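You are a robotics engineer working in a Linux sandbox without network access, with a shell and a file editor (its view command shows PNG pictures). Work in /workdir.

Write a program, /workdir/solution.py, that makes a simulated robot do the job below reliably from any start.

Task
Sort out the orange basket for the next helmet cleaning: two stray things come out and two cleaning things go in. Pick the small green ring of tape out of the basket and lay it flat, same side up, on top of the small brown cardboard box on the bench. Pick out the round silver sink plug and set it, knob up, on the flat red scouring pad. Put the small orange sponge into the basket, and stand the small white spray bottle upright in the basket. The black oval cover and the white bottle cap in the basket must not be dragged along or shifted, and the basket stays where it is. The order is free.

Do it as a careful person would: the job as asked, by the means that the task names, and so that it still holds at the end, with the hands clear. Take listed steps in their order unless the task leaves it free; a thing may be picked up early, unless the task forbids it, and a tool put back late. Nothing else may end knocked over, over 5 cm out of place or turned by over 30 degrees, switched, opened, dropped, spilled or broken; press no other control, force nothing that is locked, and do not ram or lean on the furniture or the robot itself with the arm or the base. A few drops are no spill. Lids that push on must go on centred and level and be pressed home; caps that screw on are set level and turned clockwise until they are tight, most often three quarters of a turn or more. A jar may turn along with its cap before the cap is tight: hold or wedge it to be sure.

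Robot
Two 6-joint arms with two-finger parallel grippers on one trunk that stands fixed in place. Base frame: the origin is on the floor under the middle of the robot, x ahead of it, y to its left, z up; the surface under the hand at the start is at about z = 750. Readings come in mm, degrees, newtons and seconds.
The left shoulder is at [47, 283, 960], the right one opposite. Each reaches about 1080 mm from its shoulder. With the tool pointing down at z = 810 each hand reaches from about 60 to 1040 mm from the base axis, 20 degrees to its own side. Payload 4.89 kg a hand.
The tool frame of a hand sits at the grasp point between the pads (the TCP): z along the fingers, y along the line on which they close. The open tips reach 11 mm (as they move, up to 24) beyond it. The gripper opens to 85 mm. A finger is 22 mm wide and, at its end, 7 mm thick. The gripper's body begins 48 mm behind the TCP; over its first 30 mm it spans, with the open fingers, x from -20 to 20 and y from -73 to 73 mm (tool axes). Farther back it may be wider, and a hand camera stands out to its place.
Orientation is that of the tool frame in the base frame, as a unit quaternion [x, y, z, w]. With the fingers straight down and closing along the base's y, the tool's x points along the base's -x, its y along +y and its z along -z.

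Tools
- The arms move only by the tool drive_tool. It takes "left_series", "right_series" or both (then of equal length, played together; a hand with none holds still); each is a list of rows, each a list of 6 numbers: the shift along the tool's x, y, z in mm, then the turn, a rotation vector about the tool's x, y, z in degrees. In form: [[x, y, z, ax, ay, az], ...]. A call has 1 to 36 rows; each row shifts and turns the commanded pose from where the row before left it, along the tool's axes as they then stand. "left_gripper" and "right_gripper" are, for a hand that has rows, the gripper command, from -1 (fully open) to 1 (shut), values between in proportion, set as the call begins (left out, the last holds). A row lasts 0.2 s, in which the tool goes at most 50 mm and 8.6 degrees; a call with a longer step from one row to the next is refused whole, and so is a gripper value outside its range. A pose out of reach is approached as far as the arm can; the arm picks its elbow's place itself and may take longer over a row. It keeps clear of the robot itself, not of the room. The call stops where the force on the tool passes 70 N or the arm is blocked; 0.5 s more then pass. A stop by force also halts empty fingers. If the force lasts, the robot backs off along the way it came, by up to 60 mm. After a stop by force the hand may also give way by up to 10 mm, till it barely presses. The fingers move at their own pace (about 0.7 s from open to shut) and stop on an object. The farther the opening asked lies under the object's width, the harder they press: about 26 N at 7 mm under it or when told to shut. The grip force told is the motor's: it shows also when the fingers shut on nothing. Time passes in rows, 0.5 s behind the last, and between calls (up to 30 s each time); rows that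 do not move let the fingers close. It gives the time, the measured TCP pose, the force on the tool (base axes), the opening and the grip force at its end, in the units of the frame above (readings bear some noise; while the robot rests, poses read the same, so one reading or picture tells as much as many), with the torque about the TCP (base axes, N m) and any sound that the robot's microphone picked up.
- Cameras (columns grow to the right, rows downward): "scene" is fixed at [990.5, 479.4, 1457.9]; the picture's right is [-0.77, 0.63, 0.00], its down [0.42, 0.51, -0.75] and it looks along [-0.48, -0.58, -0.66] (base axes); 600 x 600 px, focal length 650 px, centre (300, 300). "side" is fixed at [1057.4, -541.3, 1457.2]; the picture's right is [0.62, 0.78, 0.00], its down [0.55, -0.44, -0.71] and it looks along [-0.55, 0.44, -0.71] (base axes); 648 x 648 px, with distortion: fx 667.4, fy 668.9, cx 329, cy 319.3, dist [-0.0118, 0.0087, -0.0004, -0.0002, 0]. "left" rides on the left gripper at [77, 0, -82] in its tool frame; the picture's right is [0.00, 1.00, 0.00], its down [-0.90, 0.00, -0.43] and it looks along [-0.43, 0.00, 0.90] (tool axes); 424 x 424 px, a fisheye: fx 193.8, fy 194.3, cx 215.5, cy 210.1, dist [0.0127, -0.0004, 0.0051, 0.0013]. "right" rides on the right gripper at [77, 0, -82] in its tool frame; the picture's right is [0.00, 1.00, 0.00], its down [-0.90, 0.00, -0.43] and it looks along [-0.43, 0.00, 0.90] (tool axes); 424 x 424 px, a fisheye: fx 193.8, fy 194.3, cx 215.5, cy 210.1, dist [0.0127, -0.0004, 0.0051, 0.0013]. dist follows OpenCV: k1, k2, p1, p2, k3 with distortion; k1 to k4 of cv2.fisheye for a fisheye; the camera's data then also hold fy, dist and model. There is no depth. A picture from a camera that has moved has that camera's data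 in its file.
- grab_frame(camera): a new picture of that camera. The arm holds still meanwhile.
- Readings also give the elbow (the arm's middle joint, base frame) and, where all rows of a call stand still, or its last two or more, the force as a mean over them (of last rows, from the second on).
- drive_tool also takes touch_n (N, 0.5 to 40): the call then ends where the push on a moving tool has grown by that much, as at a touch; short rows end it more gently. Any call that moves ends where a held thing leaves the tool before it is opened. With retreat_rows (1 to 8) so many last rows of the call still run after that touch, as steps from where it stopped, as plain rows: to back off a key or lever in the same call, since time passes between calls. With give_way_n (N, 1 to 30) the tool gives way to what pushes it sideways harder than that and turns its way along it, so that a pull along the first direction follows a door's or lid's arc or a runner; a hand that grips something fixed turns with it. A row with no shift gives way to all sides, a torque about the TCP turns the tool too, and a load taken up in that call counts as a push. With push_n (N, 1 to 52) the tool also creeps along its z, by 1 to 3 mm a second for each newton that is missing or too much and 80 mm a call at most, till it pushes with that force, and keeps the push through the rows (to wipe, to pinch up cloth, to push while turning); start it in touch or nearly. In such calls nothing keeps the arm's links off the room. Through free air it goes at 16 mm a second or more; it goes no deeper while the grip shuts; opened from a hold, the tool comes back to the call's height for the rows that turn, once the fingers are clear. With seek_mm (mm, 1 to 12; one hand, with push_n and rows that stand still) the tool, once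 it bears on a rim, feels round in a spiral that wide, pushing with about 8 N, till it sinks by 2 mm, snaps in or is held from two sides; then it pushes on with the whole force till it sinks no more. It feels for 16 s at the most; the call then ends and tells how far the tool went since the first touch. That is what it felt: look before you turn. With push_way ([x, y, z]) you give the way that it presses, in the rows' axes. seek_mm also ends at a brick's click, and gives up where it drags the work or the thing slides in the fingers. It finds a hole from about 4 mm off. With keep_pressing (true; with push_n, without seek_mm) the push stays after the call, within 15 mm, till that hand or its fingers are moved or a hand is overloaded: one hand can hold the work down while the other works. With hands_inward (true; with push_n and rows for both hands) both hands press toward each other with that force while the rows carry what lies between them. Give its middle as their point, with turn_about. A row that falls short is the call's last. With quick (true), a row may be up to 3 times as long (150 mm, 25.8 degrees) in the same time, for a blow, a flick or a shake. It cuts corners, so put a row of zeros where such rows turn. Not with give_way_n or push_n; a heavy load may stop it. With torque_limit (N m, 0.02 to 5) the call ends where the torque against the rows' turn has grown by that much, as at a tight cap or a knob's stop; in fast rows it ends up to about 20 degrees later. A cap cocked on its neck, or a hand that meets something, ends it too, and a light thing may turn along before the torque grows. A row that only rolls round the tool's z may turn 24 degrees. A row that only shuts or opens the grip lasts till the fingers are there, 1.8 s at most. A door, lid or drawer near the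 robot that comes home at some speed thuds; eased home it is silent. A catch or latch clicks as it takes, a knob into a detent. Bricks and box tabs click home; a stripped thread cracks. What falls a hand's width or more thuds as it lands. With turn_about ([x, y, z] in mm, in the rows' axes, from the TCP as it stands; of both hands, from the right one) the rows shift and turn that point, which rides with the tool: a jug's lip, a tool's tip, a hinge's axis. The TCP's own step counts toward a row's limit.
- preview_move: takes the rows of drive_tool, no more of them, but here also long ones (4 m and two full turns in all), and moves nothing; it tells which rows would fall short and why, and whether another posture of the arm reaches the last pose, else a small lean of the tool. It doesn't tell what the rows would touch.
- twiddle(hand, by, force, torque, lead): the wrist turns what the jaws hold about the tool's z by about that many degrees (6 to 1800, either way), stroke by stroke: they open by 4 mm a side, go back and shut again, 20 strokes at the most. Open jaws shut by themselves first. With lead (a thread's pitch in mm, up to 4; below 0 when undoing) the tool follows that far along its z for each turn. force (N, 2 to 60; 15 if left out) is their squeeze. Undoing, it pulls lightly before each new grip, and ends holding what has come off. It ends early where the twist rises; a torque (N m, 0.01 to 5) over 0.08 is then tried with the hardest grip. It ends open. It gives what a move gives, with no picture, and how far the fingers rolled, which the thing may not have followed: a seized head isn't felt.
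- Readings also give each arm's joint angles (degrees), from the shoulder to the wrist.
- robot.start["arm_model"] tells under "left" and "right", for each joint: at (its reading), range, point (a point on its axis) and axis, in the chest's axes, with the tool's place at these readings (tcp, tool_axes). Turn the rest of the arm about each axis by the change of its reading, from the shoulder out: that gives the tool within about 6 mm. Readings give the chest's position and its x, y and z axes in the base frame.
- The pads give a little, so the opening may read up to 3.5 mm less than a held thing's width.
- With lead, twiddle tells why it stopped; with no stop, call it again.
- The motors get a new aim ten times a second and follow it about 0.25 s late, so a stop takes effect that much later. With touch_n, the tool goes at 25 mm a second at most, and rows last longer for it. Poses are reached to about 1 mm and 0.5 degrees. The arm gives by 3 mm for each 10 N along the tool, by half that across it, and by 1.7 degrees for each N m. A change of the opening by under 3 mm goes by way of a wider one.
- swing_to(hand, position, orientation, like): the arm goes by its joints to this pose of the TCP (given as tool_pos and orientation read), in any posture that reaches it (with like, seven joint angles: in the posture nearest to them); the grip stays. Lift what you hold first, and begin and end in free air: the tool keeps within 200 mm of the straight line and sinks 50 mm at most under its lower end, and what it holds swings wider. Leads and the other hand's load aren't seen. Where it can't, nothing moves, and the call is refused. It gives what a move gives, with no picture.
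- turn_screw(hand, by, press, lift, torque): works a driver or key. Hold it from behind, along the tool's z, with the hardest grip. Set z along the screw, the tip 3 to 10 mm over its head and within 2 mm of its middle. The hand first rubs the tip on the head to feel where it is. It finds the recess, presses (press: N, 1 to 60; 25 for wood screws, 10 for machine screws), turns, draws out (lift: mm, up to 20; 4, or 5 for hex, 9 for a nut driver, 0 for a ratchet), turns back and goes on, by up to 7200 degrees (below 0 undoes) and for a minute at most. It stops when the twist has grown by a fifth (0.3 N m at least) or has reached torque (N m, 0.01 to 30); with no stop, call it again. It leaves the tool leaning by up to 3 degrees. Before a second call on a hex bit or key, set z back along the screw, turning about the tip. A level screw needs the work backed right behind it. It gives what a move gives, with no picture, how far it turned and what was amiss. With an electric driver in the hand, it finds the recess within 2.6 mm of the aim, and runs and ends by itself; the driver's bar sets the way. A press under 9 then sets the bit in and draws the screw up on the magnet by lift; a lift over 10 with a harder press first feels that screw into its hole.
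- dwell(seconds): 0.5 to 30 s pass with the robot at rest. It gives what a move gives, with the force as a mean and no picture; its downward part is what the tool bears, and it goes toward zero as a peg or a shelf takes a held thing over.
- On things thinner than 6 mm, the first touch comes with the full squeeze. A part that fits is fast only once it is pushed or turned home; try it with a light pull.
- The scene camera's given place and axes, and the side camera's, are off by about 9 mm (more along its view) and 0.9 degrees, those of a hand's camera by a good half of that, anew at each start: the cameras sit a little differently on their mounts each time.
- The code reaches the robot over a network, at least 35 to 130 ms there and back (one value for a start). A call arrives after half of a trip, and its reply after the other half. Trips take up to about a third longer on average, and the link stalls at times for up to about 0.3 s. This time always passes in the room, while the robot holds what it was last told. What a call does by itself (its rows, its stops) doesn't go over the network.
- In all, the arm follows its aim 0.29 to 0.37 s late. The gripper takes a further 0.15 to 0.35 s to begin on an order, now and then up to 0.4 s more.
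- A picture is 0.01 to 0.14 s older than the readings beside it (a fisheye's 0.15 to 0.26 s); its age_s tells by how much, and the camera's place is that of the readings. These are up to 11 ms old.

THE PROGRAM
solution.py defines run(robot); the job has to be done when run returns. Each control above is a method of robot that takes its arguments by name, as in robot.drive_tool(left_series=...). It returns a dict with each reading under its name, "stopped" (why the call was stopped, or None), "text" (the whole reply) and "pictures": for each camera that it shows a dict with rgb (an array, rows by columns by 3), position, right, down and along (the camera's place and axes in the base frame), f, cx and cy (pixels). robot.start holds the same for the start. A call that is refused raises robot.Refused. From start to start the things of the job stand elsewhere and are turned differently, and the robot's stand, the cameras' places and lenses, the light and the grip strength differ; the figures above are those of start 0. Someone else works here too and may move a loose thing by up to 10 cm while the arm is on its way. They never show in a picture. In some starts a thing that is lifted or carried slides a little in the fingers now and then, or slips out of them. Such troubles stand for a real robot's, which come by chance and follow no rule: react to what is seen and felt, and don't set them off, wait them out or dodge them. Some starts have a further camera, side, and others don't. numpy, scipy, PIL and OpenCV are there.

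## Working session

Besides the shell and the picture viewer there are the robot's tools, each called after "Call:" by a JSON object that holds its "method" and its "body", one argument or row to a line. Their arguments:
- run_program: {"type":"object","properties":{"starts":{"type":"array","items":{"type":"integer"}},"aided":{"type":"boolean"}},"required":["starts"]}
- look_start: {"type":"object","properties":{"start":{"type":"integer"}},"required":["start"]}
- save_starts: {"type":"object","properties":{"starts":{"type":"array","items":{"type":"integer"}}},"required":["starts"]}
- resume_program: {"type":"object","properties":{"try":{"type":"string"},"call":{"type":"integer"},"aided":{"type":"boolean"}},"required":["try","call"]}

Start 0 reads:
clock: 0.0
left_tool_pos: [592.8, 235.3, 1027.2]
left_orientation: [0.0, 1.0, 0.0, 0.0]
left_contact_force: [-0.3, -0.3, 0.3]
left_moment: [-0.01, 0.03, 0.01]
left_finger_gap: 85.4
left_grip_force: 0.0
left_joint angles: [5.3, 9.6, 0.0, 96.6, 106.3, 90.0, 5.3]
left_elbow: [131.6, 407.2, 1379.1]
right_tool_pos: [568.8, -263.0, 1070.6]
right_orientation: [0.0, 1.0, 0.0, 0.0]
right_contact_force: [0.3, 0.6, 0.4]
right_moment: [0.01, 0.02, -0.01]
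right_finger_gap: 85.1
right_grip_force: 0.0
right_joint angles: [2.6, 4.0, 0.0, 96.4, 100.5, 90.0, 2.6]
right_elbow: [87.9, -412.1, 1382.6]
chest position: [-0.1, 0.2, 959.9]
chest axes: [[1.0, -0.0002, 0.0], [0.0002, 1.0, 0.0], [0.0, 0.0, 1.0]]
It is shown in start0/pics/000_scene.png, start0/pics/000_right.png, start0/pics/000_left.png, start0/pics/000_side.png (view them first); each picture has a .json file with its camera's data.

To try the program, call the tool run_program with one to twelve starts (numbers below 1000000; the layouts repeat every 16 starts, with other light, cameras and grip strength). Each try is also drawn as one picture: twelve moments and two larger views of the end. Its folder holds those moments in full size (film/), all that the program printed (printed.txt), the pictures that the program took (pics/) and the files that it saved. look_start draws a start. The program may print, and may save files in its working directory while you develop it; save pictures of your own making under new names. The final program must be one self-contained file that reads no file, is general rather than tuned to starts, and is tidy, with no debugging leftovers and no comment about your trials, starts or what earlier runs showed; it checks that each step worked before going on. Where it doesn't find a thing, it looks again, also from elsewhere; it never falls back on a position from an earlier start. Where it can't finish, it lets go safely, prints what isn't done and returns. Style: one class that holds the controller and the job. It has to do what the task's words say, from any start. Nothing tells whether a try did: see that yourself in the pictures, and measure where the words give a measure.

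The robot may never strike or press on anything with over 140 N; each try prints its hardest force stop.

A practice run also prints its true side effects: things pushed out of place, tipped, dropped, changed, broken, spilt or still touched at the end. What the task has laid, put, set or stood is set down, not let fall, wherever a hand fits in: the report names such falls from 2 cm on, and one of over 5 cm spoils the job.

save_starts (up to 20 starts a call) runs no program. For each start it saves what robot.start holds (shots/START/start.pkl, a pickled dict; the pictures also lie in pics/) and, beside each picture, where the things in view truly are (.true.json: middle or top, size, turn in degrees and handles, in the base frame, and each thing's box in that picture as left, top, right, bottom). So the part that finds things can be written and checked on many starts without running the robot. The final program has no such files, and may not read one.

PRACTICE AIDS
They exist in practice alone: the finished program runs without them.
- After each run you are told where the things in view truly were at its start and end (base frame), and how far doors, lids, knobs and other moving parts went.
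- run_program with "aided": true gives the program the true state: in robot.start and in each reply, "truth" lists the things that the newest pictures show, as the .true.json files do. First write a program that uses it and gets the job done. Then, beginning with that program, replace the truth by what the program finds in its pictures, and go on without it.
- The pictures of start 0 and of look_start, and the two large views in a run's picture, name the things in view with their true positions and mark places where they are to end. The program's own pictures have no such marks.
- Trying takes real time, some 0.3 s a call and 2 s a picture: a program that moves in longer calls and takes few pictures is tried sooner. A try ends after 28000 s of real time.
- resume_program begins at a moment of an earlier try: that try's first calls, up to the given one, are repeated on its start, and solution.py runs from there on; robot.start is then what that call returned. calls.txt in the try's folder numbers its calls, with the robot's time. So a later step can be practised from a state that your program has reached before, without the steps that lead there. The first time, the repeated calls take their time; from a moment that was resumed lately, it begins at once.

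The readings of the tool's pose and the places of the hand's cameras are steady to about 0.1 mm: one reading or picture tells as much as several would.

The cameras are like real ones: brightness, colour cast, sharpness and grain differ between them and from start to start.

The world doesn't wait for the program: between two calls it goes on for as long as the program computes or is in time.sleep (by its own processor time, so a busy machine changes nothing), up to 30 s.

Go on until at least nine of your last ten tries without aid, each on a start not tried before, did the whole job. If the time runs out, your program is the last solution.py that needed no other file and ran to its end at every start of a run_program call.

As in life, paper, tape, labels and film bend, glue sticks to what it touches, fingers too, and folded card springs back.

```bash
cd /workdir; ls -laR . | head -50; for f in start0/pics/*.json; do echo $f; cat $f; echo; done; nproc; free -g; python3 -c "import cv2, scipy, numpy, sys; print(cv2.__version__, scipy.__version__, numpy.__version__, sys.version)"; pip list 2>/dev/null
```

```text
.:
total 16
drwxr-xr-x  4 agent agent 4096 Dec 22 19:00 .
drwxr-xr-x 22 root  root  4096 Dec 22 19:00 ..
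drwxr-xr-x  2 agent agent 4096 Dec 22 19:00 pics
drwxr-xr-x  3 agent agent 4096 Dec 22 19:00 start0

./pics:
total 8
drwxr-xr-x 2 agent agent 4096 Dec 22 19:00 .
drwxr-xr-x 4 agent agent 4096 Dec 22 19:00 ..

./start0:
total 12
drwxr-xr-x 3 agent agent 4096 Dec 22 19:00 .
drwxr-xr-x 4 agent agent 4096 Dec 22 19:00 ..
drwxr-xr-x 2 agent agent 4096 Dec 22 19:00 pics

./start0/pics:
total 1568
drwxr-xr-x 2 agent agent   4096 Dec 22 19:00 .
drwxr-xr-x 3 agent agent   4096 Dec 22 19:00 ..
-rw-r--r-- 1 agent agent    267 Jan  1  1970 000_left.json
-rw-r--r-- 1 agent agent 242095 Jan  1  1970 000_left.png
-rw-r--r-- 1 agent agent    271 Jan  1  1970 000_right.json
-rw-r--r-- 1 agent agent 244722 Jan  1  1970 000_right.png
-rw-r--r-- 1 agent agent    196 Jan  1  1970 000_scene.json
-rw-r--r-- 1 agent agent 540809 Jan  1  1970 000_scene.png
-rw-r--r-- 1 agent agent    275 Jan  1  1970 000_side.json
-rw-r--r-- 1 agent agent 544741 Jan  1  1970 000_side.png
start0/pics/000_left.json
{"position": [515.4, 235.2, 1109.2], "right": [0.0006, 1.0, 0.0003], "down": [0.9027, -0.0007, 0.4302], "along": [0.4302, -0.0, -0.9027], "f": 193.8, "cx": 215.5, "cy": 210.1, "fy": 194.3, "dist": [0.0127, -0.0004, 0.0051, 0.0013], "model": "fisheye", "age_s": 0.207}
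start0/pics/000_right.json
{"position": [492.0, -263.0, 1152.3], "right": [0.0009, 1.0, 0.0001], "down": [0.9026, -0.0008, 0.4304], "along": [0.4304, -0.0003, -0.9026], "f": 193.8, "cx": 215.5, "cy": 210.1, "fy": 194.3, "dist": [0.0127, -0.0004, 0.0051, 0.0013], "model": "fisheye", "age_s": 0.238}
start0/pics/000_scene.json
{"position": [990.5, 479.4, 1457.9], "right": [-0.7731, 0.6343, 0.0], "down": [0.4172, 0.5084, -0.7533], "along": [-0.4778, -0.5823, -0.6577], "f": 650.0, "cx": 300.0, "cy": 300.0, "age_s": 0.041}
start0/pics/000_side.json
{"position": [1057.4, -541.3, 1457.2], "right": [0.6232, 0.7821, 0.0], "down": [0.553, -0.4406, -0.7071], "along": [-0.553, 0.4407, -0.7071], "f": 667.4, "cx": 329.0, "cy": 319.3, "fy": 668.9, "dist": [-0.0118, 0.0087, -0.0004, -0.0002, 0], "model": "radial", "age_s": 0.015}
2
               total        used        free      shared  buff/cache   available
Mem:               3           0           3           0           0           3
Swap:              0           0           0
4.12.0 1.16.1 2.3.5 3.13.15 (main, Aug  5 2026, 12:25:43) [GCC 15.3.0]
```

View /workdir/start0/pics/000_scene.png

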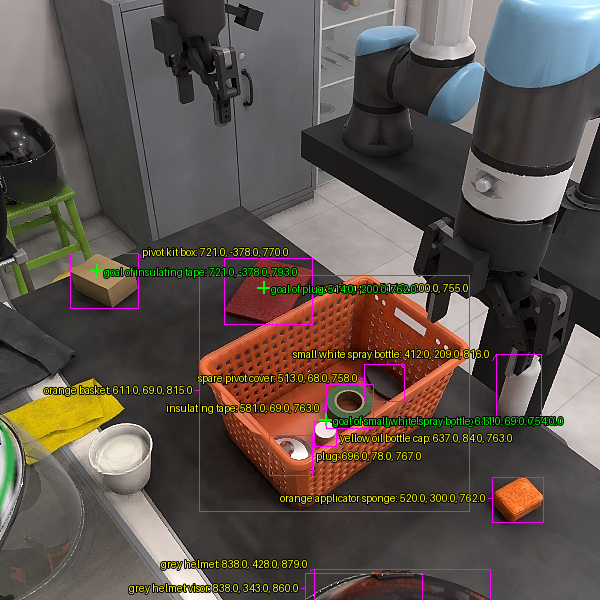

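View /workdir/start0/pics/000_side.png

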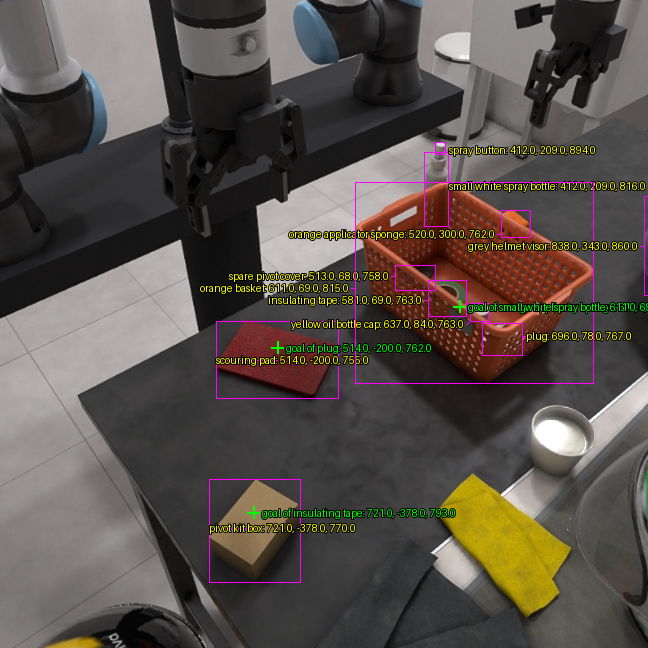

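View /workdir/start0/pics/000_left.png

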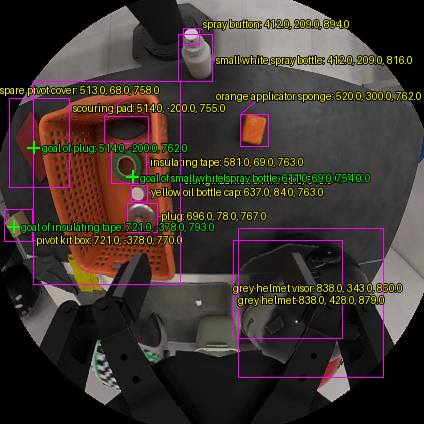

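View /workdir/start0/pics/000_right.png

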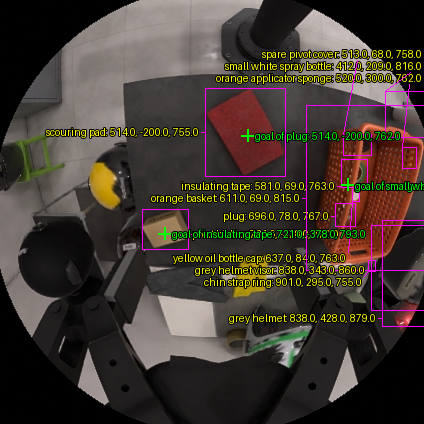

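Call:
{"method": "save_starts", "body": {
  "starts": [0,1,2,3,4,5,6,7,8,9,10,11,12,13,14,15,16,17,18,19]
}}

```text
shots/0: start.pkl, pics/000_scene.true.json, pics/000_right.true.json, pics/000_left.true.json, pics/000_side.true.json
shots/1: start.pkl, pics/000_scene.true.json, pics/000_right.true.json, pics/000_left.true.json, pics/000_side.true.json
shots/2: start.pkl, pics/000_scene.true.json, pics/000_right.true.json, pics/000_left.true.json, pics/000_side.true.json
shots/3: start.pkl, pics/000_scene.true.json, pics/000_right.true.json, pics/000_left.true.json, pics/000_side.true.json
shots/4: start.pkl, pics/000_scene.true.json, pics/000_right.true.json, pics/000_left.true.json, pics/000_side.true.json
shots/5: start.pkl, pics/000_scene.true.json, pics/000_right.true.json, pics/000_left.true.json, pics/000_side.true.json
shots/6: start.pkl, pics/000_scene.true.json, pics/000_right.true.json, pics/000_left.true.json, pics/000_side.true.json
shots/7: start.pkl, pics/000_scene.true.json, pics/000_right.true.json, pics/000_left.true.json, pics/000_side.true.json
shots/8: start.pkl, pics/000_scene.true.json, pics/000_right.true.json, pics/000_left.true.json, pics/000_side.true.json
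shots/9: start.pkl, pics/000_scene.true.json, pics/000_right.true.json, pics/000_left.true.json, pics/000_side.true.json
shots/10: start.pkl, pics/000_scene.true.json, pics/000_right.true.json, pics/000_left.true.json, pics/000_side.true.json
shots/11: start.pkl, pics/000_scene.true.json, pics/000_right.true.json, pics/000_left.true.json, pics/000_side.true.json
shots/12: start.pkl, pics/000_scene.true.json, pics/000_right.true.json, pics/000_left.true.json, pics/000_side.true.json
shots/13: start.pkl, pics/000_scene.true.json, pics/000_right.true.json, pics/000_left.true.json, pics/000_side.true.json
shots/14: start.pkl, pics/000_scene.true.json, pics/000_right.true.json, pics/000_left.true.json, pics/000_side.true.json
shots/15: start.pkl, pics/000_scene.true.json, pics/000_right.true.json, pics/000_left.true.json, pics/000_side.true.json
shots/16: start.pkl, pics/000_scene.true.json, pics/000_right.true.json, pics/000_left.true.json, pics/000_side.true.json
shots/17: start.pkl, pics/000_scene.true.json, pics/000_right.true.json, pics/000_left.true.json, pics/000_side.true.json
shots/18: start.pkl, pics/000_scene.true.json, pics/000_right.true.json, pics/000_left.true.json, pics/000_side.true.json
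shots/19: start.pkl, pics/000_scene.true.json, pics/000_right.true.json, pics/000_left.true.json, pics/000_side.true.json
```

```bash
cd /workdir; ls -R shots/0 shots/1; cat shots/0/pics/000_scene.true.json; echo; python3 -c "
import pickle
s=pickle.load(open('shots/0/start.pkl','rb'))
for k,v in s.items():
    if k=='pictures':
        for c,p in v.items(): print(c,{a:(b if a!='rgb' else b.shape) for a,b in p.items()})
    else: print(k,':',v)
"
```

```text
shots/0:
pics
start.pkl

shots/0/pics:
000_left.json
000_left.png
000_left.true.json
000_right.json
000_right.png
000_right.true.json
000_scene.json
000_scene.png
000_scene.true.json
000_side.json
000_side.png
000_side.true.json

shots/1:
pics
start.pkl

shots/1/pics:
000_left.json
000_left.png
000_left.true.json
000_right.json
000_right.png
000_right.true.json
000_scene.json
000_scene.png
000_scene.true.json
000_side.json
000_side.png
000_side.true.json
{"time_s": 0.0, "things": [{"name": "insulating tape", "centre": [581.0, 69.0, 763.0], "size": [62.0, 62.0, 19.0], "yaw": 0.0, "tilt": 0, "foot_top_z": [754.0, 773.0], "box": [326, 384, 373, 428]}, {"name": "pivot kit box", "centre": [721.0, -378.0, 770.0], "size": [60.0, 85.0, 40.0], "yaw": 18.0, "tilt": 0, "foot_top_z": [750.0, 790.0], "box": [70, 253, 138, 308]}, {"name": "plug", "centre": [696.0, 78.0, 767.0], "size": [68.0, 68.0, 27.0], "yaw": 0.0, "tilt": 0, "foot_top_z": [754.0, 781.0], "handles": [[696.0, 78.0, 776.0]], "box": [269, 435, 312, 475]}, {"name": "scouring pad", "centre": [514.0, -200.0, 755.0], "size": [150.0, 100.0, 9.0], "yaw": 31.0, "tilt": 0, "foot_top_z": [750.0, 759.0], "box": [224, 258, 312, 324]}, {"name": "orange applicator sponge", "centre": [520.0, 300.0, 762.0], "corners": [[545.0, 312.0, 765.0], [501.0, 320.0, 765.0], [495.0, 288.0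, 765.0], [539.0, 280.0, 765.0]], "top_z": 774.0, "box": [492, 477, 543, 522]}, {"name": "basket", "top": [611.0, 69.0, 754.0], "size": [144.0, 228.0], "yaw": 90.0}, {"name": "small white spray bottle", "centre": [412.0, 209.0, 816.0], "size": [37.0, 37.0, 133.0], "yaw": -175.0, "tilt": 0, "foot_top_z": [750.0, 883.0], "box": [496, 354, 541, 424]}, {"name": "spare pivot cover", "centre": [513.0, 68.0, 758.0], "size": [86.0, 41.0, 9.0], "yaw": 91.0, "tilt": 0, "foot_top_z": [754.0, 763.0], "box": [364, 364, 404, 401]}, {"name": "yellow oil bottle cap", "centre": [637.0, 84.0, 763.0], "size": [28.0, 28.0, 18.0], "yaw": 0.0, "tilt": 0, "foot_top_z": [754.0, 772.0], "box": [314, 421, 336, 446]}, {"name": "spray button", "centre": [412.0, 209.0, 894.0], "moves": "slides", "axis": [0.0, 0.0, -1.0], "now": -0.0, "shut_open": [0.0, 5.0]}, {"name": "orange basket", "centre": [611.0, 69.0, 815.0], "size": [200.0, 298.0, 130.0], "yaw": 90.0, "tilt": 0, "foot_top_z": [750.0, 880.0], "box": [199, 275, 469, 511]}, {"name": "grey helmet visor", "centre": [838.0, 343.0, 860.0], "handles": [[908.0, 297.0, 808.0]], "moves": "turns", "axis": [-1.0, 0.0, 0.0], "pivot": [838.0, 428.0, 874.0], "now": -0.0, "shut_open": [0.0, 75.0], "box": [305, 573, 422, 600]}, {"name": "grey helmet", "centre": [838.0, 428.0, 879.0], "size": [256.0, 283.0, 259.0], "yaw": 0.0, "tilt": 0, "foot_top_z": [750.0, 1009.0], "box": [314, 569, 490, 600]}, {"name": "chin strap ring", "centre": [901.0, 295.0, 755.0], "size": [29.0, 30.0, 12.0], "yaw": -90.0, "tilt": 0, "foot_top_z": [749.0, 762.0]}]}
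stopped : None
text : clock: 0.0
left_tool_pos: [592.8, 235.3, 1027.2]
left_orientation: [0.0, 1.0, 0.0, 0.0]
left_contact_force: [-0.3, -0.3, 0.3]
left_moment: [-0.01, 0.03, 0.01]
left_finger_gap: 85.4
left_grip_force: 0.0
left_joint angles: [5.3, 9.6, 0.0, 96.6, 106.3, 90.0, 5.3]
left_elbow: [131.6, 407.2, 1379.1]
right_tool_pos: [568.8, -263.0, 1070.6]
right_orientation: [0.0, 1.0, 0.0, 0.0]
right_contact_force: [0.3, 0.6, 0.4]
right_moment: [0.01, 0.02, -0.01]
right_finger_gap: 85.1
right_grip_force: 0.0
right_joint angles: [2.6, 4.0, 0.0, 96.4, 100.5, 90.0, 2.6]
right_elbow: [87.9, -412.1, 1382.6]
chest position: [-0.1, 0.2, 959.9]
chest axes: [[1.0, -0.0002, 0.0], [0.0002, 1.0, 0.0], [0.0, 0.0, 1.0]]
clock : 0.0
left_tool_pos : [592.8, 235.3, 1027.2]
left_orientation : [0.0, 1.0, 0.0, 0.0]
left_contact_force : [-0.3, -0.3, 0.3]
left_moment : [-0.01, 0.03, 0.01]
left_finger_gap : 85.4
left_grip_force : 0.0
left_joint angles : [5.3, 9.6, 0.0, 96.6, 106.3, 90.0, 5.3]
left_elbow : [131.6, 407.2, 1379.1]
right_tool_pos : [568.8, -263.0, 1070.6]
right_orientation : [0.0, 1.0, 0.0, 0.0]
right_contact_force : [0.3, 0.6, 0.4]
right_moment : [0.01, 0.02, -0.01]
right_finger_gap : 85.1
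right_grip_force : 0.0
right_joint angles : [2.6, 4.0, 0.0, 96.4, 100.5, 90.0, 2.6]
right_elbow : [87.9, -412.1, 1382.6]
chest position : [-0.1, 0.2, 959.9]
chest axes : [[1.0, -0.0002, 0.0], [0.0002, 1.0, 0.0], [0.0, 0.0, 1.0]]
scene {'position': array([ 990.5,  479.4, 1457.9]), 'right': array([-0.7731,  0.6343,  0.    ]), 'down': array([ 0.4172,  0.5084, -0.7533]), 'along': array([-0.4778, -0.5823, -0.6577]), 'f': 650.0, 'cx': 300.0, 'cy': 300.0, 'age_s': 0.041, 'rgb': (600, 600, 3)}
right {'position': array([ 492. , -263. , 1152.3]), 'right': array([9.e-04, 1.e+00, 1.e-04]), 'down': array([ 9.026e-01, -8.000e-04,  4.304e-01]), 'along': array([ 4.304e-01, -3.000e-04, -9.026e-01]), 'f': 193.8, 'cx': 215.5, 'cy': 210.1, 'fy': 194.3, 'dist': array([ 0.0127, -0.0004,  0.0051,  0.0013]), 'model': 'fisheye', 'age_s': 0.238, 'rgb': (424, 424, 3)}
left {'position': array([ 515.4,  235.2, 1109.2]), 'right': array([6.e-04, 1.e+00, 3.e-04]), 'down': array([ 9.027e-01, -7.000e-04,  4.302e-01]), 'along': array([ 0.4302, -0.    , -0.9027]), 'f': 193.8, 'cx': 215.5, 'cy': 210.1, 'fy': 194.3, 'dist': array([ 0.0127, -0.0004,  0.0051,  0.0013]), 'model': 'fisheye', 'age_s': 0.207, 'rgb': (424, 424, 3)}
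side {'position': array([1057.4, -541.3, 1457.2]), 'right': array([0.6232, 0.7821, 0.    ]), 'down': array([ 0.553 , -0.4406, -0.7071]), 'along': array([-0.553 ,  0.4407, -0.7071]), 'f': 667.4, 'cx': 329.0, 'cy': 319.3, 'fy': 668.9, 'dist': array([-0.0118,  0.0087, -0.0004, -0.0002,  0.    ]), 'model': 'radial', 'age_s': 0.015, 'rgb': (648, 648, 3)}
arm_model : {'left': {'at': [5.34, 9.65, 0.0, 96.62, 106.26, 90.0, 5.32], 'range': [[-170.0, 170.0], [-95.0, 112.0], [0.0, 0.0], [2.0, 164.0], [-66.0, 273.0], [-170.0, 170.0], [-175.0, 175.0]], 'point': [[60.0, 420.0, 0.0], [47.2, 282.6, 0.0], [47.2, 282.6, 0.0], [130.3, 406.4, 419.0], [504.9, 371.4, 309.2], [493.1, 245.0, 309.2], [592.7, 235.6, 209.2]], 'axis': [[0.0, 0.0, -1.0], [0.093, 0.9957, 0.0], [0.0, 0.0, 0.0], [0.093, 0.9957, 0.0], [-0.093, -0.9957, 0.0], [0.9957, -0.093, 0.0], [0.0001, 0.0001, 1.0]], 'slides': [False, False, False, False, False, False, False], 'tcp': [592.7, 235.6, 67.2], 'tool_axes': [[-1.0, 0.0002, 0.0001], [0.0002, 1.0, -0.0001], [-0.0001, -0.0001, -1.0]]}, 'right': {'at': [2.58, 4.03, 0.0, 96.43, 100.46, 90.0, 2.59], 'range': [[-170.0, 170.0], [-95.0, 112.0], [0.0, 0.0], [2.0, 164.0], [-66.0, 273.0], [-170.0, 170.0], [-175.0, 175.0]], 'point': [[60.0, -420.0, 0.0], [53.8, -282.1, 0.0], [53.8, -282.1, 0.0], [89.6, -411.7, 423.9], [474.6, -394.3, 352.7], [468.9, -267.4, 352.7], [568.8, -262.9, 252.7]], 'axis': [[0.0, 0.0, 1.0], [-0.045, 0.999, 0.0], [0.0, 0.0, 0.0], [-0.045, 0.999, 0.0], [0.045, -0.999, 0.0], [-0.999, -0.045, 0.0001], [-0.0001, 0.0, -1.0]], 'slides': [False, False, False, False, False, False, False], 'tcp': [568.8, -263.0, 110.7], 'tool_axes': [[-1.0, 0.0002, 0.0001], [0.0002, 1.0, 0.0], [-0.0001, 0.0, -1.0]]}}
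```

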